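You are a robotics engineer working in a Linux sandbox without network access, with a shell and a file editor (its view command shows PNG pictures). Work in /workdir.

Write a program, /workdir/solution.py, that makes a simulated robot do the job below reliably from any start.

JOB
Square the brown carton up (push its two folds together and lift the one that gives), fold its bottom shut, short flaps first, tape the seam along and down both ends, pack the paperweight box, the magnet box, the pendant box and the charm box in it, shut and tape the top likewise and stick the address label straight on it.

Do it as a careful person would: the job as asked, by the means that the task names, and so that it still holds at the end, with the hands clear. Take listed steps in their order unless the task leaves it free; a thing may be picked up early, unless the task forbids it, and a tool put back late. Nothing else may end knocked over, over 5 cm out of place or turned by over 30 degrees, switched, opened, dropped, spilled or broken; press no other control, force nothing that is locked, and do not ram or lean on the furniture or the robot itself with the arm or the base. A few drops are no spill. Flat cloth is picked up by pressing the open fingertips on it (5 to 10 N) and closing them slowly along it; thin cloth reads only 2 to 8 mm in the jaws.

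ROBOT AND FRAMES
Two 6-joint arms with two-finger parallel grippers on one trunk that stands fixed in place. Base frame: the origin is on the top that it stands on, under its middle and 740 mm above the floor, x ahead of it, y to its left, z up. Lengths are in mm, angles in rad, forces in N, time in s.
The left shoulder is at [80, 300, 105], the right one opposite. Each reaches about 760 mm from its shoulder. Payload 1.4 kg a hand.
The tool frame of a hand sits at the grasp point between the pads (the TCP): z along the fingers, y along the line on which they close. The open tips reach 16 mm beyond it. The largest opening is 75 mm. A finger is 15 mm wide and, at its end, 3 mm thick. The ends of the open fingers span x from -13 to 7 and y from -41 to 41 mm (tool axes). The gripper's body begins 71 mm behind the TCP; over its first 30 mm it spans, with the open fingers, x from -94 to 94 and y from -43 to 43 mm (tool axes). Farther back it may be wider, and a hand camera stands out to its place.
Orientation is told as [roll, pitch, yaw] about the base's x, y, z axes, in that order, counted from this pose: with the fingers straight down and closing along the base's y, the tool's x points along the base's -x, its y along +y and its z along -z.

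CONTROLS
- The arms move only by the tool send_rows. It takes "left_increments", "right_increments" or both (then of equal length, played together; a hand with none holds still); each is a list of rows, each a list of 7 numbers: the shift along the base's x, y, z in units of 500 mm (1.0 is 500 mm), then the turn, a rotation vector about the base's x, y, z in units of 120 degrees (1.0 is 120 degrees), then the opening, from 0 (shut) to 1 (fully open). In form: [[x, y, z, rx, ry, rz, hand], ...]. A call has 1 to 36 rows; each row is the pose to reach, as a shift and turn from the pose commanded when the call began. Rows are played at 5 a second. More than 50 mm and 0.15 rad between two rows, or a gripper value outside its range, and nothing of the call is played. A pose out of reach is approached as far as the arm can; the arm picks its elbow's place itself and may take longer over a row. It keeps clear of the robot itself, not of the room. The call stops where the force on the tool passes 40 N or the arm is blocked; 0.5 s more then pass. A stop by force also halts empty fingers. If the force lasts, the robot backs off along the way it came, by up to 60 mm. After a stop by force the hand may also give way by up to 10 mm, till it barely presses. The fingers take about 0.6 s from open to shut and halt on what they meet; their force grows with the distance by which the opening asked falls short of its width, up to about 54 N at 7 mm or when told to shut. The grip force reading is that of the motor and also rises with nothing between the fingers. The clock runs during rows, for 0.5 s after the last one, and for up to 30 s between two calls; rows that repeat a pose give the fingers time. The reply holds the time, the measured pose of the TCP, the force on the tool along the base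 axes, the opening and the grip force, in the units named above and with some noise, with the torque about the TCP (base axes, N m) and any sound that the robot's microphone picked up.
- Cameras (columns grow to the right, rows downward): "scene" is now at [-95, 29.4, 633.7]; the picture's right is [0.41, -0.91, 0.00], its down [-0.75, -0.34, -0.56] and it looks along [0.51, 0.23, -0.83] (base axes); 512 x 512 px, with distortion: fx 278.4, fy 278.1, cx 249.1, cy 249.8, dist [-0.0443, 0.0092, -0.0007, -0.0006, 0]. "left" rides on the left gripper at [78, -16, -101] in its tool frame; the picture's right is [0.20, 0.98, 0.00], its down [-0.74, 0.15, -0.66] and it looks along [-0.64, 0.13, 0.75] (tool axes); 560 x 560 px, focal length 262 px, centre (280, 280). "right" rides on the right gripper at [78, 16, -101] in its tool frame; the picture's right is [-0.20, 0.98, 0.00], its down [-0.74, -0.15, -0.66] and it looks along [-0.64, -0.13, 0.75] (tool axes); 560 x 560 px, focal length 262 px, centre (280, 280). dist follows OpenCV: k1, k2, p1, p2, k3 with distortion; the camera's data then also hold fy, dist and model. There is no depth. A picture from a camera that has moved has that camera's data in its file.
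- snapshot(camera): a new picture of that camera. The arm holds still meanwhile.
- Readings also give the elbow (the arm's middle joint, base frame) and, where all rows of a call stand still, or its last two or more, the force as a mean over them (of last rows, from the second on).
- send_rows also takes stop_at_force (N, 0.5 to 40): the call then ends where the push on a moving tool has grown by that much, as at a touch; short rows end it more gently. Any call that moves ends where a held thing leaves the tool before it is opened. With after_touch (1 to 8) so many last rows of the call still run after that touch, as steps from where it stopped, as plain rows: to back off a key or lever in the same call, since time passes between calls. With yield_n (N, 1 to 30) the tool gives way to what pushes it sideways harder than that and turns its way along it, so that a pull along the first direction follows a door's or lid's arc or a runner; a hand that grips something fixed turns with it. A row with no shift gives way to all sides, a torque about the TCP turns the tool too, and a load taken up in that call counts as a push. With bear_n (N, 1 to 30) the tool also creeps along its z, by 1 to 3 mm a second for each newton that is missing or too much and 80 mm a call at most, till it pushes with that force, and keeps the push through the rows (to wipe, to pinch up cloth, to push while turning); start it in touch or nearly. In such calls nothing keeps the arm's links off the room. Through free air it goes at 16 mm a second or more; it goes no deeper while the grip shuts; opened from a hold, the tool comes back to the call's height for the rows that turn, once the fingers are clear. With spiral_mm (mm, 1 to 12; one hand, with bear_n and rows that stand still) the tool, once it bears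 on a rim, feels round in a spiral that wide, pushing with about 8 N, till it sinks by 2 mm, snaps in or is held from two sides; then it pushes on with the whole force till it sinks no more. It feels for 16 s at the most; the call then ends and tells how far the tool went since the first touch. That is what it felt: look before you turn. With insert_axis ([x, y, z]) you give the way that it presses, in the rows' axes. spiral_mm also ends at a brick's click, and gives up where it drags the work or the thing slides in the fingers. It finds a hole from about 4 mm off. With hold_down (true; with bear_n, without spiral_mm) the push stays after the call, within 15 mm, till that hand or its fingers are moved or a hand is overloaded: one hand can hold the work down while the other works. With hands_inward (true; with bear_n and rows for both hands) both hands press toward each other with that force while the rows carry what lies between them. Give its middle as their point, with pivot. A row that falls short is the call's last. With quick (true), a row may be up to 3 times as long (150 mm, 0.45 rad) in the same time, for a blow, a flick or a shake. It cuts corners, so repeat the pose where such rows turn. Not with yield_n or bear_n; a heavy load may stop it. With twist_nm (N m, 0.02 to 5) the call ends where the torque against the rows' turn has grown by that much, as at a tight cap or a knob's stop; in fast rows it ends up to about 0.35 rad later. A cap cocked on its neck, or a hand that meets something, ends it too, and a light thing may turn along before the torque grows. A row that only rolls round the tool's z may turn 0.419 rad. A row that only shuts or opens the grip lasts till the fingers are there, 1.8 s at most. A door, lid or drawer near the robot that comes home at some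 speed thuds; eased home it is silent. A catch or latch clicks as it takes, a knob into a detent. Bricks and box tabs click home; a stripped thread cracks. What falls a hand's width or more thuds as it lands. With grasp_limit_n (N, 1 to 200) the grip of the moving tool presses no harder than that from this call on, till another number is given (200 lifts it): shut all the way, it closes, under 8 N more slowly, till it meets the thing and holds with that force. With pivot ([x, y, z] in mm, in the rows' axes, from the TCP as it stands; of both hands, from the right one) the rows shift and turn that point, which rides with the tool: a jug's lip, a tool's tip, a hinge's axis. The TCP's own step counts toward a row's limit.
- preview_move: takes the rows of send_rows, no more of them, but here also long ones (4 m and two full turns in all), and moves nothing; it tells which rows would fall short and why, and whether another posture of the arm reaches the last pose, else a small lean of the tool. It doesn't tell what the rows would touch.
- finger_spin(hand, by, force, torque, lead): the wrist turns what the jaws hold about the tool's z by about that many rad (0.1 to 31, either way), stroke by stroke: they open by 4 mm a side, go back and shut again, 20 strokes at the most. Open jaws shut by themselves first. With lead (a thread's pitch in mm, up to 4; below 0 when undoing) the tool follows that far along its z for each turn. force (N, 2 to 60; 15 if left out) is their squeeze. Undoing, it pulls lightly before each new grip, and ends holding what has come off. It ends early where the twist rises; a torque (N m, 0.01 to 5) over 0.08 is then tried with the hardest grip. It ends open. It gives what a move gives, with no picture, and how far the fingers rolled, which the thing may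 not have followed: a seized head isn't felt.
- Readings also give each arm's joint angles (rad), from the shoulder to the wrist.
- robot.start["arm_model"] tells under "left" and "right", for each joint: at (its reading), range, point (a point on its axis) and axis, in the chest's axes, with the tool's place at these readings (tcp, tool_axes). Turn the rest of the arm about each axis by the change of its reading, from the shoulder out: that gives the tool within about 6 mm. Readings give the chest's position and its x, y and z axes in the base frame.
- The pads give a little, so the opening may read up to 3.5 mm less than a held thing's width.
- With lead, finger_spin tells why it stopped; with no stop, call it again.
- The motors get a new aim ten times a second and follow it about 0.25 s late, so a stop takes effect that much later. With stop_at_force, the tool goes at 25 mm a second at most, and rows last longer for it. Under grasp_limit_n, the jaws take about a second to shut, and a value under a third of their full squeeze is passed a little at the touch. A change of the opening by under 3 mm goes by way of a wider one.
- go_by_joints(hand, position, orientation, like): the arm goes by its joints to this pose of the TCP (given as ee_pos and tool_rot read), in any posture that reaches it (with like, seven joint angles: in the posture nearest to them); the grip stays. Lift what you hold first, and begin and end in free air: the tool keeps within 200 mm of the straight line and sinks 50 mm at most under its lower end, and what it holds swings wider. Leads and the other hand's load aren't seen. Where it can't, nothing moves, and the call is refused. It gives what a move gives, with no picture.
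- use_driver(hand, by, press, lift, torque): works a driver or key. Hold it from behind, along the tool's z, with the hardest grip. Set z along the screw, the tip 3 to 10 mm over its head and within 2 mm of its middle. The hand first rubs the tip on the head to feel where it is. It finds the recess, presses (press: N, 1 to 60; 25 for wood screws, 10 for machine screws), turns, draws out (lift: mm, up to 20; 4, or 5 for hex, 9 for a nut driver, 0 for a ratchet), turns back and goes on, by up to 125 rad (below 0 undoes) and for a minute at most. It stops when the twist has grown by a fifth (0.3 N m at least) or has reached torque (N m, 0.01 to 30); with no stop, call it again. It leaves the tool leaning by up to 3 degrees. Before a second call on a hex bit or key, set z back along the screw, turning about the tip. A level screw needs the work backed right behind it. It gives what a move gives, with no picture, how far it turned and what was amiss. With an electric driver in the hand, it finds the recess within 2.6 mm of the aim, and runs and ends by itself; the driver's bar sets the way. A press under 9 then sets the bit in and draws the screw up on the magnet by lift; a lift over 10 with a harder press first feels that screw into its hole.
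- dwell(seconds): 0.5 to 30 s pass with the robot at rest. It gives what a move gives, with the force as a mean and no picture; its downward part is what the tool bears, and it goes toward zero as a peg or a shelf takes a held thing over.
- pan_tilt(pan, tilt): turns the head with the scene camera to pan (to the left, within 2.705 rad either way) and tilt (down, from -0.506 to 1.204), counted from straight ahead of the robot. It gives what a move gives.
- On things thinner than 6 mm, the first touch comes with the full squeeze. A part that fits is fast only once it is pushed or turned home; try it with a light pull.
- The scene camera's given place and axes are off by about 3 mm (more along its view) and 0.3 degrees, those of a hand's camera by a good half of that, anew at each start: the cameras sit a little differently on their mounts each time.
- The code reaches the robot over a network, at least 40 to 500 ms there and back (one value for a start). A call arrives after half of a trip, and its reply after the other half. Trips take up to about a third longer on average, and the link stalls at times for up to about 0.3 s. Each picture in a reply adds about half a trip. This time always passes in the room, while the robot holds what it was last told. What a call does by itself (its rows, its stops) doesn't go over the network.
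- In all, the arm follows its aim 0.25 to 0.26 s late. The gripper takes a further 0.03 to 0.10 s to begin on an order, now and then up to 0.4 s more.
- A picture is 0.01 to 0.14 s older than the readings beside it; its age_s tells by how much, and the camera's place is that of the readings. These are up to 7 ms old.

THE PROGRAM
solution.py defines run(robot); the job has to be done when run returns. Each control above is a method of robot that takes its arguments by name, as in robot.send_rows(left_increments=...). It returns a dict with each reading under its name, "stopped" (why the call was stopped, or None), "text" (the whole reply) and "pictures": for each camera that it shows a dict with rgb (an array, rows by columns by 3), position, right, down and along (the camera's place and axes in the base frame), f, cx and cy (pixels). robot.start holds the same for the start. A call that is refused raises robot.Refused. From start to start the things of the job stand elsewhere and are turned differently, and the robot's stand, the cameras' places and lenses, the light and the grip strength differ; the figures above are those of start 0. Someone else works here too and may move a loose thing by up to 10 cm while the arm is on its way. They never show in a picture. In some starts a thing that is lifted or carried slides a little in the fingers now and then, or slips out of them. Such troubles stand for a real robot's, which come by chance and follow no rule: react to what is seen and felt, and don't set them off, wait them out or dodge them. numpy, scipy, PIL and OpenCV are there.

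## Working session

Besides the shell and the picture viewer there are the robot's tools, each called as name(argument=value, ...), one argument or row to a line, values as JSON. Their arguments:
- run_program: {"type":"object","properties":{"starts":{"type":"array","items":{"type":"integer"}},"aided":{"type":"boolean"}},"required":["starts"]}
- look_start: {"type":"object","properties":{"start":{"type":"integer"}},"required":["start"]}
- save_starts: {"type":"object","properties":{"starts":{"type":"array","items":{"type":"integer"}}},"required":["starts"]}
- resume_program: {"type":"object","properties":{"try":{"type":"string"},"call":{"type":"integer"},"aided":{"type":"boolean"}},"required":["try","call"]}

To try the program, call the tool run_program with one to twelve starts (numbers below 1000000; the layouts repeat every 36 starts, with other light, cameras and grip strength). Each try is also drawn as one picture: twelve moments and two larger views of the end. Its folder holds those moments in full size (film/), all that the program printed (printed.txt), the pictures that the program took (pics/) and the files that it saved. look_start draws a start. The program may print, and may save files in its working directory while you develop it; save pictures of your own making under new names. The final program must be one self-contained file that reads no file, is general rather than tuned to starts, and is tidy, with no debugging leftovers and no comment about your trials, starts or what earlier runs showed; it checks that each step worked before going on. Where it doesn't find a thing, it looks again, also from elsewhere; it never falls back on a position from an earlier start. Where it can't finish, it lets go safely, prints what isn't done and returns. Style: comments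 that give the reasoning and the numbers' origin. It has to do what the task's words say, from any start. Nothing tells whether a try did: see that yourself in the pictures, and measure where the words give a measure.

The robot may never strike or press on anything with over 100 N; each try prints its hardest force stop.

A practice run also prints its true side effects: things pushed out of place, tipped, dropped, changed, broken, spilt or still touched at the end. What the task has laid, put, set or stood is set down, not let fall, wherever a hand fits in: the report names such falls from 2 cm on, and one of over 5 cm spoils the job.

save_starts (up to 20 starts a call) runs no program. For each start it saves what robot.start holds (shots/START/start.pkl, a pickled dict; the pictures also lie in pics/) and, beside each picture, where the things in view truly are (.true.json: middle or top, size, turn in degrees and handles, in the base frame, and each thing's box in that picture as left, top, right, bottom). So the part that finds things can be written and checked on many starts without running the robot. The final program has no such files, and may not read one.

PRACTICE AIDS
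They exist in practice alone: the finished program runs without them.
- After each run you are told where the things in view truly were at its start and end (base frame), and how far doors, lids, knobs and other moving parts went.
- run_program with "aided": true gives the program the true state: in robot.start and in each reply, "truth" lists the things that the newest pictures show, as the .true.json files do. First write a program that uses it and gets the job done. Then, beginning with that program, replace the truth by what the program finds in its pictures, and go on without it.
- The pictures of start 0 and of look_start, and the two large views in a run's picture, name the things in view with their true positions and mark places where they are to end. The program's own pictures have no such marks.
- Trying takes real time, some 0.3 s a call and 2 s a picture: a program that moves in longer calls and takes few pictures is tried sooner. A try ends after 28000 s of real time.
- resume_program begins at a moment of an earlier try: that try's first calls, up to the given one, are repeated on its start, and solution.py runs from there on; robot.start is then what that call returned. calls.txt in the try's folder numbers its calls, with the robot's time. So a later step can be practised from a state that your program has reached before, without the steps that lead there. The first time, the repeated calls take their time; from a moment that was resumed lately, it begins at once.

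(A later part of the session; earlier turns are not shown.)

```bash
cd /workdir; cat src/e_carton.py
```

```text
# ---------------------------------------------------------------- sliding flat things

def drag(bench, names, fingertips, way, z, force):
    """Slides a flat thing of height z through a list of poses. fingertips(pose) gives the aims that press on it."""
    arms = bench.arms

    def stage(pose, height=z, push=0):
        return {h: a.but(height * UP, push=-push * UP) for h, a in fingertips(pose).items()}

    arms.travel(**stage(way[0], z + 75))
    arms.settle(LEVEL, **stage(way[0], z + 55))
    bench.confirm(names, *fingertips(way[0]))
    bench.home.setdefault(names[0], way[0])
    arms.follow(stage(way[0]), stage(way[0], push=force / 2), speed=80)
    check(all(arms.point(h)[2] < z + 12 for h in fingertips(way[0])), 'a finger has landed on something else')
    arms.follow(*(stage(pose, push=force) for pose in way), speed=90)
    goal = stage(way[-1], push=force)
    for _ in range(2):          # the drag bends the arms back by 10 to 20 mm
        arms.move(**{h: arms.aim[h].but((a.p - arms.point(h)) * LEVEL) for h, a in goal.items()}, speed=80)
    arms.move(**{h: a.but(p=arms.point(h), push=0 * X) for h, a in goal.items()})
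    arms.move(**stage(way[-1], z + 75))


def slide_board(bench, goal):
    """With goods on it, the board is pressed by the shut fingers in the gap between them, and may turn as it likes.
    Empty, it is pressed by the open fingers, which also turn it."""
    arms = bench.arms
    for attempt in range(4):
        goods = [name for name in GOODS if name in bench.pose]
        for name in goods:
            bench.see(name)
        start = bench.see('board').copy()
        end = np.r_[goal[:2], start[2] if goods else goal[2]]
        if norm(start[:2] - end[:2]) < 18 and abs(start[2] - end[2]) < 10 * DEG:
            return
        check(attempt < 3, 'the board does not slide')

        def fingertips(pose, x, y, k):
            return {'right': Aim(at(pose, x, y), down(pose[2] + k * np.pi / 2), 0 if goods else 75)}

        def cost(spot):
            aim = fingertips(start, *spot)['right']
            finger = np.array([(*aim.but(30 * UP).p - back * aim.R[:, 0], 0) for back in (0, 20)])     # it flares backward
            gap = min([30] + [arms.blocks[name].gaps(finger).min() for name in goods])
            return 10 * (30 - gap) ** 2 + norm(spot[:2]) ** 2 / 2 + arms.crowding(
                *({'right': fingertips(p, *spot)['right'].but(8 * UP)} for p in (start, end)), touching=('board', *GOODS))

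        spot = min(((x, y, k) for x in range(-12, 13, 6) for y in range(-12, 13, 6) for k in range(4)), key=cost)
        drag(bench, ['board', *goods], lambda pose: fingertips(pose, *spot), [start, end], 8, 14)       # at 4 N only the fingers slide
        bench.note('board', end)
        for name in goods:
            bench.note(name, bench.pose[name][:3] + (end - start) * LEVEL)


def fold_tips(pose, lean=42):
    """Fingertips on the table 14 mm outside the flat carton's folds, leaning in. The left jaws, one above the
    other, are 7 mm open to catch the fold that gives."""
    a = pose[2]
    return {'left': Aim(at(pose, FLAT / 2 + 14, 0, 3), down(a + 285 * DEG, 45 * DEG, a + 195 * DEG), 7),
            'right': Aim(at(pose, -FLAT / 2 - 14, 0, 2), down(a - 115 * DEG, lean * DEG, a - 25 * DEG), 0)}


def lay_flat_carton(bench):
    """Slides the flat carton in front of the robot, with the fold that gives on the left."""
    arms = bench.arms

    def tightness(pose, *size):
        return 10 * max(20 - bench.room(plain_block(pose, pose[2], *size, 11), 'carton'), 0) ** 2

    goal = min((vec(x, y, np.pi / 2) for x in (285, 305) for y in range(-260, 141, 20)),
               key=lambda p: tightness(p, FLAT, OPEN) + arms.crowding(fold_tips(p), touching=('carton',)) + abs(p[1] + 40) + p[0])
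    for attempt in range(9):
        start = bench.see('carton').copy()
        to_turn = wrap(goal[2] - start[2])
        if norm(start[:2] - goal[:2]) < 20 and abs(to_turn) < 6 * DEG:
            return
        check(attempt < 8, 'the flat carton does not slide into place')
        end = np.r_[goal[:2], start[2] + np.clip(to_turn, -45 * DEG, 45 * DEG)]
        if abs(to_turn) > 25 * DEG:         # it is turned where its corners have room to swing
            end[:2] = min(((x, y) for x in (285, 305, 325) for y in range(-260, 141, 20)), key=lambda p: norm(p - goal[:2]) + sum(
                tightness(vec(*p, a), FLAT, OPEN) for a in np.linspace(start[2], start[2] + to_turn, 7)))
        far = norm(end[:2] - start[:2]) > 120       # then it first comes away from its neighbours
        way = [start, np.r_[(start[:2] + end[:2]) / 2, start[2] + (end[2] - start[2]) * (0 if far else .5)], end]

        def fingertip(hand, pose, x, y, yaw):
            p = at(pose, x, y)
            return Aim(p, down(bearing(hand, p) + yaw, .25, bearing(hand, p)), 0)

        def stages(**spots):
            return [{h: fingertip(h, pose, *spot).but(11 * UP) for h, spot in spots.items()} for pose in way]

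        spots = [(x, y, yaw) for x in (-130, -65, 0, 65, 130) for y in (-90, 0, 90) for yaw in (-1.2, 0, 1.2)]
        own = {h: {spot: arms.crowding(*stages(**{h: spot}), touching=('carton',), alone=True) for spot in spots} for h in HANDS}
        pairs = sorted(((l, r) for l in spots for r in spots if norm(vec(*l[:2]) - r[:2]) > 180),
                       key=lambda p: own['left'][p[0]] + own['right'][p[1]] + norm(np.add(*p)[:2]) + 20 * abs(np.array(p)[:, 2]).sum())
        pair = min(pairs[:60], key=lambda p: arms.crowding(*stages(left=p[0], right=p[1]), touching=('carton',)) // 30)
        drag(bench, ['carton'], lambda pose: {h: fingertip(h, pose, *spot) for h, spot in zip(HANDS, pair)}, way, 10, 8)
        bench.note('carton', end)


# ---------------------------------------------------------------- squaring the carton up

def open_carton(bench):
    """Pushes the folds together and lifts the left one, till the short walls stand upright."""
    arms, pose = bench.arms, bench.pose['carton']
    tips, u = fold_tips(pose, 12), heading(pose[2])
    arms.travel(**{h: a.but(60 * UP) for h, a in tips.items()})
    extra = arms.settle(LEVEL, **{h: a.but(20 * UP) for h, a in tips.items()})
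    bench.confirm(['carton'], within=10)
    arms.move(**{h: a.but(extra[h], push=-2 * UP) for h, a in tips.items()}, speed=80)
    left, right = (tips[h].but(p=arms.point(h)) for h in HANDS)
    check(max(left.p[2], right.p[2]) < 9, 'a finger has landed on the carton')

    # The right finger slides the carton till its other fold is between the left jaws. It stands steeply for that,
    # or it would dig into the table, and only then leans out of the rising wall's way.
    arms.move(left=left.but(push=-2 * UP), right=[right.but(push=-1.5 * UP), right.but(36 * u, push=u - 1.5 * UP)], speed=50)
    tips = fold_tips(pose)
    arms.move(right=tips['right'].but(p=arms.point('right'), push=2 * u - 5 * UP), rest=1)
    left, right = (tips[h].but(p=arms.point(h)) for h in HANDS)
    shut = norm(left.p - right.p)
    check(abs(shut - FLAT - 8) < 14, 'the folds are not between the fingers')
    drift = max(bench.work_y() - 40 - (right.p + LONG / 2 * u)[1], 0) * Y        # into the left hand's easy reach

    def stage(angle, force, lift):
        shift = drift * np.clip((angle - 30) / 60, 0, 1)
        fold = left.p + 140 * ((np.cos(angle * DEG) - 1) * u + np.sin(angle * DEG) * UP) + lift * UP
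        push = force * unit(fold - right.p)
        return {'left': left.but(p=fold + shift, push=-push), 'right': right.but(shift, push=push - np.interp(angle, (0, 50), (7, 1)) * UP)}

    def closed_by():
        return shut - norm(arms.point('left') - arms.point('right'))

    arms.follow(stage(0, 10, 0))
    for force in (12, 16, 20, 24):      # the creases give at about 15 N
        arms.follow(stage(0, force, 25), speed=100)
        if closed_by() > 8:
            break
    arms.follow(stage(30, 14, 4), speed=100)
    check(closed_by() > 12, 'the fold does not give')
    arms.follow(stage(50, 10, 4), stage(70, 8, 4), stage(90, 6, 4), speed=90)
    check(abs(norm(arms.point('left') - arms.point('right')) - np.hypot(LONG, SHORT)) < 27, 'the fold has slipped away')
    bench.form = 'tube'
    bench.note('carton', np.r_[(right.p + drift + (LONG / 2 + 12) * u)[:2], pose[2], np.pi / 2])


def corner_aim(pose, angle, push=0 * X, deep=7):
    """The left jaws astride the open carton's upper left corner, with its short walls at an angle in degrees."""
    toward = pose[2] + 195 * DEG
    R = down(toward + np.pi / 2, np.interp(angle, (100, 137), (40, 25)) * DEG, toward)
    return Aim(at(pose, LONG / 2 - 3 + 142 * np.cos(angle * DEG), 0, 2 + 142 * np.sin(angle * DEG)) + deep * R[:, 2], R, 30, push)


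def set_creases(bench):
    """Card springs back, so the walls are bent on to 137 degrees, from where they come to rest about square."""
    arms, pose = bench.arms, bench.pose['carton']
    u = heading(pose[2])
    arms.move(left=corner_aim(pose, 100, -5 * UP - 2 * u, 10), speed=60)
    right = arms.aim['right'].but(push=0 * X)
    arms.move(right=[right.but(-15 * u + 10 * UP), right.but(-45 * u + 60 * UP), right.but(-130 * u + 110 * UP)])
    arms.move(left=[corner_aim(pose, angle, -4 * UP - 1.5 * u) for angle in (112, 124, 137)], speed=60, rest=1)
    arms.move(left=[corner_aim(pose, 115, deep=0), corner_aim(pose, 95, deep=-20), corner_aim(pose, 95, deep=-80)], speed=70)
    bench.note('carton', pose - vec(*25 * u[:2], 0, 0))


def square_up(bench):
    open_carton(bench)
    set_creases(bench)
    check(abs(bench.see('carton')[3] - np.pi / 2) < 22 * DEG, 'the carton has not stayed open')


# ---------------------------------------------------------------- turning the carton over

def plan_tumble(arms, start, ends, half, angles, bias):
    """The most convenient of the ends, and for each hand a list of aims with the directions in which they press.
    One hand turns the carton with two open fingertips; the other's shut tip is a pivot. A place is the point
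    between the hands, the heading across their line, and how far the carton has been turned about it."""

    def aim_at(hand, place, roll, slant):
        point, (a, turned) = vec(*place[:3]), place[3:]
        e, n, s = heading(a), heading(a + np.pi / 2), SIDE[hand]
        inward = -s * unit(2 * half * n + bias * turn(turned * DEG * n) @ UP)
        if roll is None:
            return Aim(point - half * inward, down(a, slant[0] * DEG, a - s * slant[1] * DEG), 0), inward
        R = turn((roll + turned) * DEG * n) @ frame(-s * n * np.cos(slant * DEG) + e * np.sin(slant * DEG), e)
        return Aim(point - (half + 7.5 * abs(np.sin(slant * DEG))) * inward, R, 50), inward     # on the tips' edges

    @functools.lru_cache(None)
    def cost(hand, spot, roll, slant, out):
        aim, inward = aim_at(hand, (*spot, 0), roll, slant)
        return arms.crowding({hand: aim.but(-out * inward)}, touching=('carton',), alone=True)

    def plan(hand, roll, places):
        """A turning hand may slant anew at each place, about its two tips; the pivot keeps one lean."""
        slants = list(itertools.product((55, 45), (75, 55))) if roll is None else (9, -4, 22, -17, 35, -30)
        costs = np.array([[3 * i + cost(hand, place[:4], roll and roll + place[4], slant, 25 * (place in (places[0], places[-1])))
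                           for i, slant in enumerate(slants)] for place in places])
        best = [costs.sum(0).argmin()] * len(places) if roll is None else costs.argmin(1)
        return costs[range(len(places)), best].sum(), [(hand, place, roll, slants[i]) for place, i in zip(places, best)]

    options = []
    for end, (active, passive), angle, away in itertools.product(ends, (HANDS, HANDS[::-1]), angles, (14, 20)):
        # High enough for the corners, 160 mm out, to clear the table; the turning hand points away from its foot.
        middle = 335, end[1], 175, SIDE[active] * away * DEG
        places = [(*start, 0), (*start + 25 * np.eye(4)[2], 0), *((*middle, angle * k / 6) for k in range(7)),
                  (*end + 25 * np.eye(4)[2], angle), (*end, angle)]
        pivot_cost, pivot = plan(passive, None, places)
        for roll in range(15, 226, 15):     # the camera stays in the upper half, or it would meet the table
            if 10 < roll + angle < 230:
                turning_cost, turning = plan(active, roll, places)
                options.append((pivot_cost + turning_cost + 3 * away, end, {active: turning, passive: pivot}))
    print('tumble', [(round(o[0]), *[(h, w[0][2], round(w[-1][1][4]), round(w[3][1][3] / DEG), int(o[1][1])) for h, w in o[2].items()][0]) for o in sorted(options, key=lambda o: o[0])[:4]])  #DEV
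    _, end, ways = min(options, key=lambda option: option[0])
    return end, {h: [aim_at(*step) for step in way] for h, way in ways.items()}


def tumble(bench, start, ends, half, angles, bias=0.):
    """Clamps the carton by its left and right wall, half mm from its middle, turns it by one of the angles (degrees)
    about the line between the hands, and sets it down at one of the ends, which it returns. With the left hand
    higher by bias, the squeeze keeps the creases open."""
    arms = bench.arms
    end, ways = plan_tumble(arms, start, ends, half, angles, bias)
    last = len(ways['left']) - 1

    def stage(k, force=0., out=0., rise=0.):
        return {h: way[k][0].but(rise * UP - out * way[k][1], push=force * way[k][1] + .5 * UP * (0 < k < last))
                for h, way in ways.items()}

    def spread():
        return norm(arms.point('left') - arms.point('right')) - norm(stage(0)['left'].p - stage(0)['right'].p)

    arms.travel(**stage(0, out=28))
    arms.settle(**stage(0, out=14))
    bench.confirm(['carton'])
    arms.follow(stage(0, 2), speed=60)
    out = np.clip(spread() / 2, -6, 6)
    arms.follow(stage(0, 7, out))
    squeezed = spread()
    check(abs(squeezed) < 16, 'the carton is not between the hands')
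    arms.follow(*(stage(k, 7, out) for k in range(1, last)), speed=110)
    held = abs(spread() - squeezed) < 14
    arms.follow(stage(last, 7, out, -3), speed=50, rest=1)
    arms.follow(stage(last, 0, out), stage(last, 0, 32, 12), speed=80)
    check(held, 'the carton has slipped from the hands')
    return end


def stand_on_top_flaps(bench):
    """Turns the open carton so that its bottom flaps, which lie away from the robot, point up. It is held 30 mm
    above its middle, for the hands to clear the table."""
    x, y, a, slope = bench.pose['carton']
    z = 104
    over = z - (SHORT + CARD) / 2
    ends = [vec(305 - over, bench.work_y() + dy, OPEN / 2, 0) for dy in (0, -20)]
    end = tumble(bench, vec(*at((x, y, a), z / np.tan(slope), 0, z), a - np.pi / 2), ends, (LONG + CARD) / 2, [-90], 16)
    bench.form = 'upturned'
    bench.note('carton', (end[0] + over, end[1], np.pi / 2, 0, 0, 0, 0))
    bench.arms.travel(**PARK)
    bench.see('carton')


def turn_upright(bench):
    """Turns the carton from its top flaps onto its taped bottom. It is held just above the flaps' hinges."""
    bench.see('carton')
    top, a, _, _ = bench.box()
    z = 98
    ends = [vec(310, bench.work_y() + dy, ON_FLAPS - z, 0) for dy in (0, 35)]
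    end = tumble(bench, vec(*top[:2], z, a), ends, (SHORT + CARD) / 2, [180, -180])
    bench.form = 'upright'
    bench.note('carton', (*end[:2], 0, 0, 0, 0, 0))
    bench.arms.travel(**PARK)
    bench.see('carton')


def swing(bench, goal):
    """Pinches a standing long flap and slides the carton to a pose. The hand keeps its lean, or it would tilt it."""
    arms = bench.arms
    for attempt in range(3):
        start = bench.pose['carton'][:3].copy()
        if norm(start[:2] - goal[:2]) < 18 and abs(start[2] - goal[2]) < 5 * DEG:
            return
        check(attempt < 2 or norm((start - goal) * vec(1, 1, 200)) < 45, 'the carton does not turn into place')
        height = bench.box()[0][2] + 42

        def way(side, flip, lean, gap=0):
            return [Aim(at(pose, 0, side * SHORT / 2, height), down(pose[2] + flip, lean), gap)
                    for pose in np.linspace(start, goal, 5)]

        options = [(h, side, flip, lean * DEG) for h in HANDS for side in (1, -1) for flip in (0, np.pi) for lean in (0, 15, 30, 45)]
        hand, *grip = min(options, key=lambda o: 50 * o[3] + arms.crowding(
            *({o[0]: aim} for aim in way(*o[1:])[::2] + [a.back(65) for a in way(*o[1:], 60)[::4]]), touching=('carton',), alone=True))
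        other = HANDS[hand == 'left']
        arms.travel(**{other: PARK[other], hand: way(*grip, 60)[0].back(65)})
        arms.move(**{hand: way(*grip, 60)[0]}, speed=100)
        arms.grip(hand, 0)
        pinched = arms.gap(hand) > .8
        if pinched:
            arms.move(**{hand: way(*grip)[1:]})
            arms.settle(LEVEL, **{hand: way(*grip)[-1]})
            bench.note('carton', np.r_[goal, bench.pose['carton'][3:]])
        arms.grip(hand, 40)
        arms.move(**{hand: arms.aim[hand].back(65)})
        bench.see('carton')


# ---------------------------------------------------------------- folding the flaps

def flap_aim(hinge, out, angle, radius, R, force, off):
    """A shut fingertip over the outer face of a flap that is folded by an angle in degrees; out is its outward side."""
    face = np.cos(angle * DEG) * out + np.sin(angle * DEG) * UP
    return Aim(hinge + radius * (np.cos(angle * DEG) * UP - np.sin(angle * DEG) * out) + off * face, R, 0, -force * face)


def short_flaps(bench, pose, angles, force=0., off=0.):
    """Both hands on the short flaps, each at its angle. They push with the very tips, since the fingers' backs are
    slippery, and with the straight flanks outward, so that the grippers pass edgewise between the long flaps."""
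    return {h: flap_aim(at(pose, SIDE[h] * LONG / 2, 0, bench.box()[0][2] - 5), SIDE[h] * heading(pose[2]), angle, 54,
                        down(pose[2] + np.pi * (h == 'left'), np.interp(angle, (0, 90, 130, 172), (58, 45, 33, 3)) * DEG), force, off + 6)
            for h, angle in zip(HANDS, np.broadcast_to(angles, 2))}


def fold_short_flaps(bench):
    """A crease springs back by about 40 %, and the long flaps jam on short ones that stand over 10 degrees open.
    So the short flaps are pushed far down into the carton, the last bit one at a time for the wrists to pass.
    Goods under the left flap stop it at about 120 degrees."""
    arms, pose = bench.arms, bench.pose['carton']
    arms.travel(**short_flaps(bench, pose, 0, off=24))
    bench.confirm(['carton'])
    arms.follow(*(short_flaps(bench, pose, angle, force) for angle, force in
                  ((0, 0), (20, 2), (45, 2.5), (70, 2.5), (90, 3), (105, 3))), speed=70)
    depth = {}
    for h in HANDS:
        angles = (120, 135) if bench.packed and h == 'left' else (125, 145, 160, 175)
        arms.move(**{h: [short_flaps(bench, pose, angle, 3)[h] for angle in angles]}, speed=70, rest=1)
        depth[h] = bench.box()[0][2] - 5 - arms.point(h)[2] + 25 * (len(angles) == 2)
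        arms.move(**{h: [short_flaps(bench, pose, angle)[h] for angle in angles[-2::-1]] + [short_flaps(bench, pose, 105, 3)[h]]}, speed=90)
    arms.follow(short_flaps(bench, pose, 70), short_flaps(bench, pose, 30, off=30), speed=90)
    arms.move(**{h: arms.aim[h].but(50 * UP + SIDE[h] * 50 * Y) for h in HANDS})
    bench.expect_flaps(0, 85)
    check(min(depth.values()) > 25, 'a short flap has not gone down')
    check(bench.see('carton')[5] > 55 * DEG, 'the short flaps stand open')


def fold_long_flaps(bench):
    """The creases need 7 N to come flat, and then rest about half open."""
    arms = bench.arms
    top, a, e, n = bench.box()

    def aim(hand, angle, force=0., off=0.):
        out = SIDE[hand] * n
        along = -UP - out * np.tan(np.interp(angle, (0, 90), (56, 43)) * DEG) + .18 * (hand == 'right') * e
        return flap_aim(top - 2 * UP + SHORT / 2 * out, out, angle, 52, frame(along, -e), force, off + 4)

    def fold(*hands):
        """Halfway first, which bends the arm by no more than 14 N if the flap jams on a short one."""
        arms.move(**{h: [aim(h, *step) for step in ((0, 0), (20, 2), (58, 3.5))] for h in hands}, speed=70)
        if max(norm(arms.point(h) - arms.aim[h].p) for h in hands) > 24:
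            arms.move(**{h: aim(h, 0, off=30) for h in hands})
            raise Trouble('a long flap jams on a short one')
        arms.move(**{h: [aim(h, 72, 4.5), aim(h, 92, 7)] for h in hands}, speed=70, rest=1)

    if bench.packed:
        # The far short flap could not be overbent, so the left jaws go astride the left long flap: the inner finger
        # holds the short flap down while the right long flap closes over it, and the outer one backs the carton.
        astride = Aim(top + 62 * e + 48 * n - 9 * UP, down(a), 50, -2 * UP)
        above = astride.but(100 * UP + 22 * n, push=0 * X)
        arms.travel(left=above, right=aim('right', 0, off=25))
        arms.move(left=[above.but(-50 * UP - 6 * n), astride.but(10 * n), astride], speed=70)
        try:
            fold('right')
        finally:
            arms.move(left=[above.but(-70 * UP - 7 * n), above])
        arms.travel(left=aim('left', 0, off=25))
        fold('left')
    else:
        arms.travel(**{h: aim(h, 0, off=28) for h in HANDS})
        fold(*HANDS)
    heights = [arms.point(h)[2] - top[2] for h in HANDS]
    arms.move(**{h: [aim(h, 85), aim(h, 60), aim(h, 30, off=30), aim(h, 30, off=30).back(60)] for h in HANDS}, speed=90)
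    bench.expect_flaps(47, 87)
    check(min(bench.see('carton')[3:5]) > 25 * DEG and max(heights) < 14, 'a long flap has not gone down')


def shut(bench):
    """Folds the upper end shut, short flaps first, and leaves the seam heading 15 degrees left of straight ahead,
    where the left arm reaches both its ends with the tape gun."""
    swing(bench, vec(295, bench.work_y(), 15 * DEG))
    fold_long_flaps(bench)
```

```bash
cd /workdir; cat src/f_tools.py
```

```text
# ---------------------------------------------------------------- picking up and putting down

def pick_up(bench, hand, name, grip, widths):
    """Grips a thing from above at the aim grip(pose) and lifts it. It is looked at from close by at the last
    moment, since it may have been moved."""
    arms = bench.arms
    for _ in range(4):
        before = bench.pose[name].copy()
        aim = grip(before)
        arms.travel(**{hand: aim.but(100 * UP + 35 * aim.R[:, 0])})      # the camera looks to the tool's -x
        if norm((bench.see(name, hand) - before)[:3] * vec(1, 1, 100)) < 25:
            break
    aim = grip(bench.pose[name])
    arms.travel(**{hand: aim.but(75 * UP)})
    extra = arms.settle(LEVEL, **{hand: aim.but(50 * UP)})[hand]
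    arms.move(**{hand: aim.but(extra)}, speed=70)
    miss = aim.p - arms.point(hand)
    check(abs(miss[2]) < 12, f'a finger has landed on the {name}')
    arms.move(**{hand: aim.but(extra + miss)}, rest=1)
    arms.grip(hand, 0)
    check(widths[0] < arms.gap(hand) < widths[1], f'the {name} is not in the jaws')
    bench.carrying = hand, name, bench.pose[name], aim.but(gap=0)
    bench.forget(name)


def gun_grip(pose):
    """The handle is gripped at its front end, next to the gun's centre of weight, with the tool's x to the roller."""
    return Aim(at(pose, *GUN_GRIP[:2], 12), down(pose[2] + np.pi), 60)


def gun_in_tool(points, slip=np.zeros(4)):
    """Points of the gun in the tool frame; slip is its shift in the jaws and its turn about their closing line."""
    return (points - GUN_GRIP) * vec(1, -1, -1) @ turn(slip[3] * Y).T + slip[:3]


GUN_BALLS = np.array([(77 + 26 * np.cos(t), -26 + 26 * np.sin(t), 0, 33) for t in np.arange(8) * np.pi / 4]
                     + [(x, y, z, 16) for x, y in ((181, 32), (168, 5)) for z in (-12, 12)]
                     + [(145, 10, 0, 30), (-30, 0, 0, 16), (-65, 0, 0, 16), (-100, 0, 0, 16)])


def take_gun(bench):
    arms = bench.arms
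    pick_up(bench, 'left', 'gun', gun_grip, (13, 27))
    bench.home.setdefault('gun', bench.carrying[2])
    arms.load['left'], arms.held['left'] = (4.5, vec(45, 0, 0)), GUN_BALLS
    arms.move(left=bench.carrying[3].but(110 * UP))


def gun_slip(bench):
    """How the gun sits in the jaws, from its red parts as the left hand's camera and the head's see them."""
    arms = bench.arms
    p, R = chain('left', arms.joints('left'))[:2]
    arms.held['left'] = NO_BALLS
    pictures = [bench.look(camera, p) for camera in ('left', 'scene')]
    arms.held['left'] = GUN_BALLS
    slip, overlap = fit(pictures, 'red', lambda slip: [p + gun_in_tool(part, slip) @ R.T for part in GUN_RED],
                        np.zeros(4), (1, .3, 1, .012), cells=(4, 2))
    check(overlap > .5, 'the gun is not in the hand')
    return slip


def put_gun(bench, pose):
    arms, aim = bench.arms, gun_grip(pose).but(gap=0)
    slip = gun_slip(bench)
    aim = aim.but(R=aim.R @ turn(-slip[3] * Y), at=TIP + slip[:3])
    arms.travel(left=aim.but(100 * UP))
    extra = arms.settle(LEVEL, left=aim.but(20 * UP))['left']
    arms.move(left=aim.but(extra - 2 * UP), speed=50)
    bench.release()
    arms.move(left=aim.but(extra), rest=1)
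    arms.grip('left', 60)
    bench.note('gun', pose)
    arms.move(left=aim.but(100 * UP, gap=60))
    bench.see('gun', 'left')


def make_room(bench):
    """The carton needs the middle of the table. The board is slid toward the right edge, and a gun that lies there
    is laid aside to the left; both go back at the end."""
    arms, (front, right, left) = bench.arms, bench.table
    if arms.blocks['board'].floor()[:, 1].max() > -300:
        slide_board(bench, vec(min(320, front - 70), max(right + 70, -450)))     # its middle stays 70 mm from the edges
    if arms.blocks['gun'].floor()[:, 1].min() < 200:
        def cost(pose):
            body = gun_shape(pose, [GUN_ROLL, slab((125, -35), 0, 58, 56, 2, 56)])       # the handle may overhang
            edge = (vec(front, left) - np.vstack(body)[:, :2].max(0)).min()
            room = bench.room(Block(gun_bulk(pose), pose[2]), 'gun')
            return 10 * max(18 - min(edge, room), 0) ** 2 + max(480 - pose[1], 0)

        places = sorted((vec(x, y, a * DEG) for x in range(200, 341, 20) for y in range(260, 521, 10) for a in (170, 180, 190, 200)), key=cost)
        place = min(places[:20], key=lambda pose: cost(pose) + arms.crowding({'left': gun_grip(pose)}, touching=('gun',)))
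        take_gun(bench)
        put_gun(bench, place)


# ---------------------------------------------------------------- taping

def hold_shut(bench):
    """The right fingers land on the two half-open long flaps, and close in on the seam as they press them flat.
    They stand over the far half of the seam, turned to keep the arm off the gun's way."""
    arms = bench.arms
    top, a, e, n = bench.box()

    def aim(height, gap, yaw, force):
        return Aim(top + 60 * e + height * UP, down(a + yaw * DEG, 36 * DEG), gap, -force * UP, vec(7, 0, 16))

    arms.travel(right=aim(70, 75, 30, 0))
    extra = arms.settle(LEVEL, right=aim(58, 75, 30, 0))['right']
    arms.move(right=[aim(*step).but(extra) for step in ((35, 75, 30, 3), (15, 60, 40, 8), (0, 52, 50, 16))], speed=60, rest=1)
    check(abs(arms.point('right', arms.aim['right'].at)[2] - top[2]) < 11, 'the flaps are not held down')
    bench.expect_flaps(90, 90)
    check(min(bench.see('carton')[3:5]) > 70 * DEG, 'a long flap stands open')
    return arms.aim['right']


def let_go_of_top(bench):
    aim, n = bench.arms.aim['right'].but(push=0 * X), bench.box()[3]
    bench.arms.move(right=[aim.but(30 * UP), aim.but(70 * UP - 130 * n)])


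def roll_tape(bench):
    """Rolls the tape up the near wall, along the seam and down the far wall, and cuts it there. The roller's place
    is told along the seam and above the top; the gun's pitch is the angle of its handle over the seam's far end."""
    arms = bench.arms
    hold = hold_shut(bench)
    top, a, e, n = bench.box()
    roller, wall = gun_in_tool(GUN_ROLLER), (LONG + CARD) / 2 + ROLLER_RADIUS

    def gun(x, z, pitch, push=0 * X):
        return Aim(top + x * e + z * UP, frame(-n, -np.cos(pitch * DEG) * e - np.sin(pitch * DEG) * UP), 0, push, roller)

    def where():
        d = arms.point('left', roller) - top
        return d @ e, d[2]

    # The tape's loose end takes hold from 5 N on, and the roll is heard as it unwinds.
    arms.travel(left=gun(-wall - 35, 40, 95))
    roller = gun_in_tool(GUN_ROLLER, gun_slip(bench))
    arms.settle(left=gun(-wall - 24, -58, 100))
    for force in (6.5, 8.5):
        arms.heard()
        arms.move(left=gun(-wall, -58, 100, force * e), right=hold.but(push=hold.push - .4 * force * e), speed=50, rest=2)
        near = where()[0]
        check(abs(near + wall) < 20, 'the roller has missed the near wall')
        arms.move(left=gun(near, -10, 100, force * e), speed=40)
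        if 'rip' in arms.heard():
            break
        arms.move(left=[gun(near - 24, -10, 100), gun(near - 24, -58, 100)], right=hold, speed=80)
    else:
        raise Trouble('the tape does not take hold')

    # The roller climbs on against the wall till it comes over the edge; pushed down before, it would shove the carton.
    for z in range(0, 49, 8):
        arms.move(left=gun(near, z, 100, 4.5 * e + 2 * UP))
        if where()[0] > near + 22:
            break
    x, z = where()
    check(x > near + 15, 'the roller has not come over the edge')
    arms.move(left=gun(x + 3, min(z, 15), 100, e - 7 * UP), right=hold, speed=50)
    level = where()[1]
    check(level > -2, 'the roller is not on the top')
    arms.move(left=gun(near + 60, level, 92, e - 8 * UP), speed=40)

    # The tape now holds the flaps, and the right hand moves behind the roller.
    let_go_of_top(bench)
    arms.move(left=[gun(-30, level, 70, e - 8 * UP), gun(48, level, 55, e - 8 * UP)], speed=60)
    hold = Aim(top - 55 * e - 25 * n, down(a + 75 * DEG, 30 * DEG), 30, -12 * UP)
    arms.move(right=[hold.but(50 * UP - 100 * n, push=0 * X), hold.but(30 * UP, push=0 * X)], by_joints=True)
    arms.move(right=hold, speed=60)
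    arms.move(left=gun(98, level, 50, -8 * UP), speed=50)
    check('rip' in arms.heard(), 'no tape has come off along the seam')

    # Round the far edge in the air, then pressed to the wall from just under the edge on.
    arms.move(left=[gun(98, level + 10, 50), gun(wall + 14, level + 8, 45), gun(wall + 14, -12, 35), gun(wall + 14, -32, 33)], speed=60)
    z = where()[1]
    check(z < -12, 'the roller has not come round the far edge')
    arms.move(left=gun(wall - 2, z, 30, -7 * e), right=hold.but(push=-15 * UP + 3 * e), speed=50, rest=2)
    far = where()[0]
    arms.move(left=[gun(far, -82, 28, -7 * e), gun(far, -67, 44, -7 * e)], speed=40)

    # From a pitch of 51 degrees on the blade is on the tape. The roller comes up a little, or the roll would bear
    # on the carton's edge instead.
    for z, pitch, force in ((-62, 52, 7), (-58, 56, 8), (-53, 60, 9), (-48, 65, 10), (-56, 50, 10)):
        arms.heard()
        arms.move(left=gun(far, z, pitch, -force * e), speed=40, rest=1)
        if 'snap' in arms.sounds:
            break
    arms.move(left=gun(far, z, 45), right=hold)
    arms.heard()
    arms.move(left=[gun(far + 25, z, 45), gun(far + 25, 50, 60)])
    let_go_of_top(bench)
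    check('rip' not in arms.heard(), 'the tape is not cut')


def tape(bench):
    take_gun(bench)
    roll_tape(bench)
    put_gun(bench, bench.carrying[2])
    check(min(bench.see('carton')[3:5]) > 70 * DEG, 'the tape does not hold the flaps')


# ---------------------------------------------------------------- packing

GOOD_GRIP = 14      # mm of a good between the fingers: the hand's camera rests on a flap with the tips 42 mm up


def slot_aim(pose, side, x, y, z, gap=0):
    """The right hand in the carton, its jaws along the seam and its camera out over the long flap on one side."""
    return Aim(at(pose, x, side * y, z), down(pose[2] - side * np.pi / 2), gap)


def packing_pose(bench):
    """The heading at which the right wrist can turn to both sides of the carton, and both hands fold its short flaps."""
    return min((vec(x, bench.work_y(), a * DEG) for x in (280, 295) for a in range(50, 76, 5)), key=lambda pose: bench.arms.crowding(
        *({'right': slot_aim(pose, side, x, 40, z)} for side in (1, -1) for x, z in ((50, 40), (-30, 85), (0, 150))),
        short_flaps(bench, pose, 0), short_flaps(bench, pose, (130, 172)), touching=('carton',), alone=True))


def pack_one(bench, name):
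    """Two goods go along each long wall, as far toward the far end as the gripper's body allows. That leaves
    the near end free for overbending its short flap."""
    arms = bench.arms
    side, (x0, x1) = 1 - 2 * (len(bench.packed) // 2), ((30, 50), (-30, -12))[len(bench.packed) % 2]

    def grips(pose):
        return [Aim(at(pose, z=pose[3] + 40 - GOOD_GRIP) - 8 * heading(a), down(a), 75) for a in pose[2] + np.arange(4) * np.pi / 2]

    def grip(pose):
        return min(grips(pose), key=lambda aim: 10 * abs(reach('right', aim)[0][5]) + arms.crowding(
            {'right': aim}, {'right': aim.but(100 * UP + 35 * aim.R[:, 0])}, touching=(name, 'board')))

    pose = bench.see('carton')
    pick_up(bench, 'right', name, grip, (46, 60))
    arms.held['right'] = np.array([(x - 8, y, 36 - GOOD_GRIP, 22) for x in (-13, 13) for y in (-13, 13)], float)
    arms.move(right=bench.carrying[3].but(90 * UP))
    arms.travel(right=slot_aim(pose, side, x0 / 2, 30, 225))
    arms.move(right=[slot_aim(pose, side, x0 / 2, 34, 160), slot_aim(pose, side, x0, 40, 110)], speed=100)
    arms.move(right=[slot_aim(pose, side, x0, 46, 85), slot_aim(pose, side, x1, 45, 54), slot_aim(pose, side, x1, 45, 38)], speed=60, rest=1)
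    check(arms.point('right')[2] < 62, f'the {name} does not go down into the carton')
    arms.grip('right', 62)
    bench.release()
    bench.packed.append(name)
    arms.move(right=[slot_aim(pose, side, x1, 44, 90, 62), slot_aim(pose, side, x1 / 2, 38, 150, 50),
                     slot_aim(pose, side, 0, 30, 205, 50)], speed=100)


def pack(bench):
    if not bench.packed:
        swing(bench, packing_pose(bench))
    bench.arms.travel(left=PARK['left'])
    for name in GOODS:
        if name not in bench.packed:
            pack_one(bench, name)
    bench.arms.travel(right=PARK['right'])
    bench.see('carton')


# ---------------------------------------------------------------- the label

def label_grip(pose, side, z, pitch, gap, x=47, y=18):
    """The jaws, one above the other, reach 20 mm over a side of the label's free end, with their straight flank
    toward the rest of it. The fingers point down by pitch degrees."""
    along = np.cos(pitch * DEG) * heading(pose[2] + side * np.pi / 2) - np.sin(pitch * DEG) * UP
    return Aim(at(pose, x, -side * y, z), frame(along, -heading(pose[2])), gap)


def stick_label(bench):
    arms = bench.arms
    bench.see('carton')
    top, a, e, n = bench.box()

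    def on_carton(side, z, gap=0, x=45):
        return label_grip((*top[:2], a + np.pi * (side > 0)), side, top[2] + z, 3, gap, x, 15)

    def cost(side, pitch):
        grip = label_grip(bench.pose['label'], side, FEEDER_TOP + 2, pitch, 30)
        aims = grip, grip.but(-15 * grip.R[:, 0]), grip.but(-15 * grip.R[:, 0] + 50 * UP).back(45), grip.but(140 * UP), on_carton(side, 22)
        return pitch + arms.crowding(*({'left': aim} for aim in aims), touching=('label', 'carton'), alone=True)

    side, pitch = min(((s, p) for s in (1, -1) for p in (22, 30, 38, 14)), key=lambda option: cost(*option))
    grip = label_grip(bench.pose['label'], side, FEEDER_TOP + 2, pitch, 30, 62)
    arms.travel(right=PARK['right'], left=grip.back(45).but(50 * UP))
    pose = bench.see('label', 'left').copy()
    grip = label_grip(pose, side, FEEDER_TOP + 2, pitch, 30)
    extra = arms.settle(left=grip.but(15 * heading(pose[2])).back(40))['left']
    arms.move(left=grip.but(15 * heading(pose[2]) + extra * UP), speed=60)
    arms.settle(left=grip.but(extra * UP), speed=50)
    arms.grip('left', 0)
    arms.move(left=[arms.aim['left'].but(z * UP) for z in (25, 90, 140)], speed=50)
    arms.held['left'] = np.array([(30, 0, 36, 40), (60, 0, 36, 50)], float)
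    arms.travel(left=on_carton(side, 100))
    arms.settle(left=on_carton(side, 50))
    arms.move(left=arms.aim['left'].but(-29 * UP), speed=40)
    arms.held['left'] = NO_BALLS

    def press(x):
        return Aim(top + side * x * e, down(a + np.pi / 2, 25 * DEG), 30, -7 * UP, vec(7, 0, 16))

    def lifted(x, z=18):
        return press(x).but(z * UP, push=0 * X)

    arms.travel(right=lifted(35, 50))
    arms.move(right=press(35), speed=50, rest=3)
    arms.grip('left', 14)
    arms.move(left=[on_carton(side, 22, 14, 85), on_carton(side, 100, 14, 85).back(20)], speed=40)
    for x0, x1 in ((35, 10), (10, -15), (-15, -40)):
        arms.move(right=[lifted(x0), lifted(x1), press(x1)], speed=70, rest=2)
    arms.move(right=[lifted(-40), lifted(-40, 70)])
    arms.travel(**PARK)


# ---------------------------------------------------------------- tidying up

def shove_carton(bench):
    """Pushes the finished carton along the table, till the places of the board and the gun are free again."""
    arms = bench.arms
    homes = [Block(KINDS[name].bulk(pose), pose[2]) for name, pose in bench.home.items()
             if name != 'carton' and norm(pose[:2] - bench.pose[name][:2]) > 30]
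    for attempt in range(3):
        pose = bench.see('carton').copy()

        def room(y):
            block = plain_block((pose[0], y), pose[2], LONG + CARD, SHORT + CARD, BODY)
            return min([bench.room(block, 'carton') + 15] + [home.gaps(block.floor()).min() for home in homes])

        if room(pose[1]) > 15:
            return
        shift = min(np.arange(-350., 351, 10), key=lambda d: abs(d) + 20 * max(35 - room(pose[1] + d), 0))
        hand, s = HANDS[int(shift > 0)], np.sign(shift)
        push = Aim(at(pose, 0, -s * (SHORT + CARD) / 2, 55), down(pose[2] + s * np.pi / 2, 35 * DEG), 75)
        away = -s * heading(pose[2] + np.pi / 2)
        arms.travel(**{HANDS[hand == 'left']: PARK[HANDS[hand == 'left']], hand: push.but(25 * away + 70 * UP)})
        arms.move(**{hand: [push.but(20 * away), push]}, speed=80)
        arms.settle(LEVEL, **{hand: push.but(shift * Y)})
        arms.move(**{hand: [push.but(shift * Y + 20 * away), push.but(shift * Y + 40 * away + 90 * UP)]})
        bench.note('carton', pose + shift * np.eye(7)[1])


def tidy_up(bench):
    shove_carton(bench)
    if 'board' in bench.home:
        slide_board(bench, bench.home['board'])
    for _ in range(3):
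        if norm((bench.see('gun') - bench.home['gun']) * vec(1, 1, 100)) > 25:
            take_gun(bench)
            put_gun(bench, bench.home['gun'])
    bench.arms.travel(**PARK)
```

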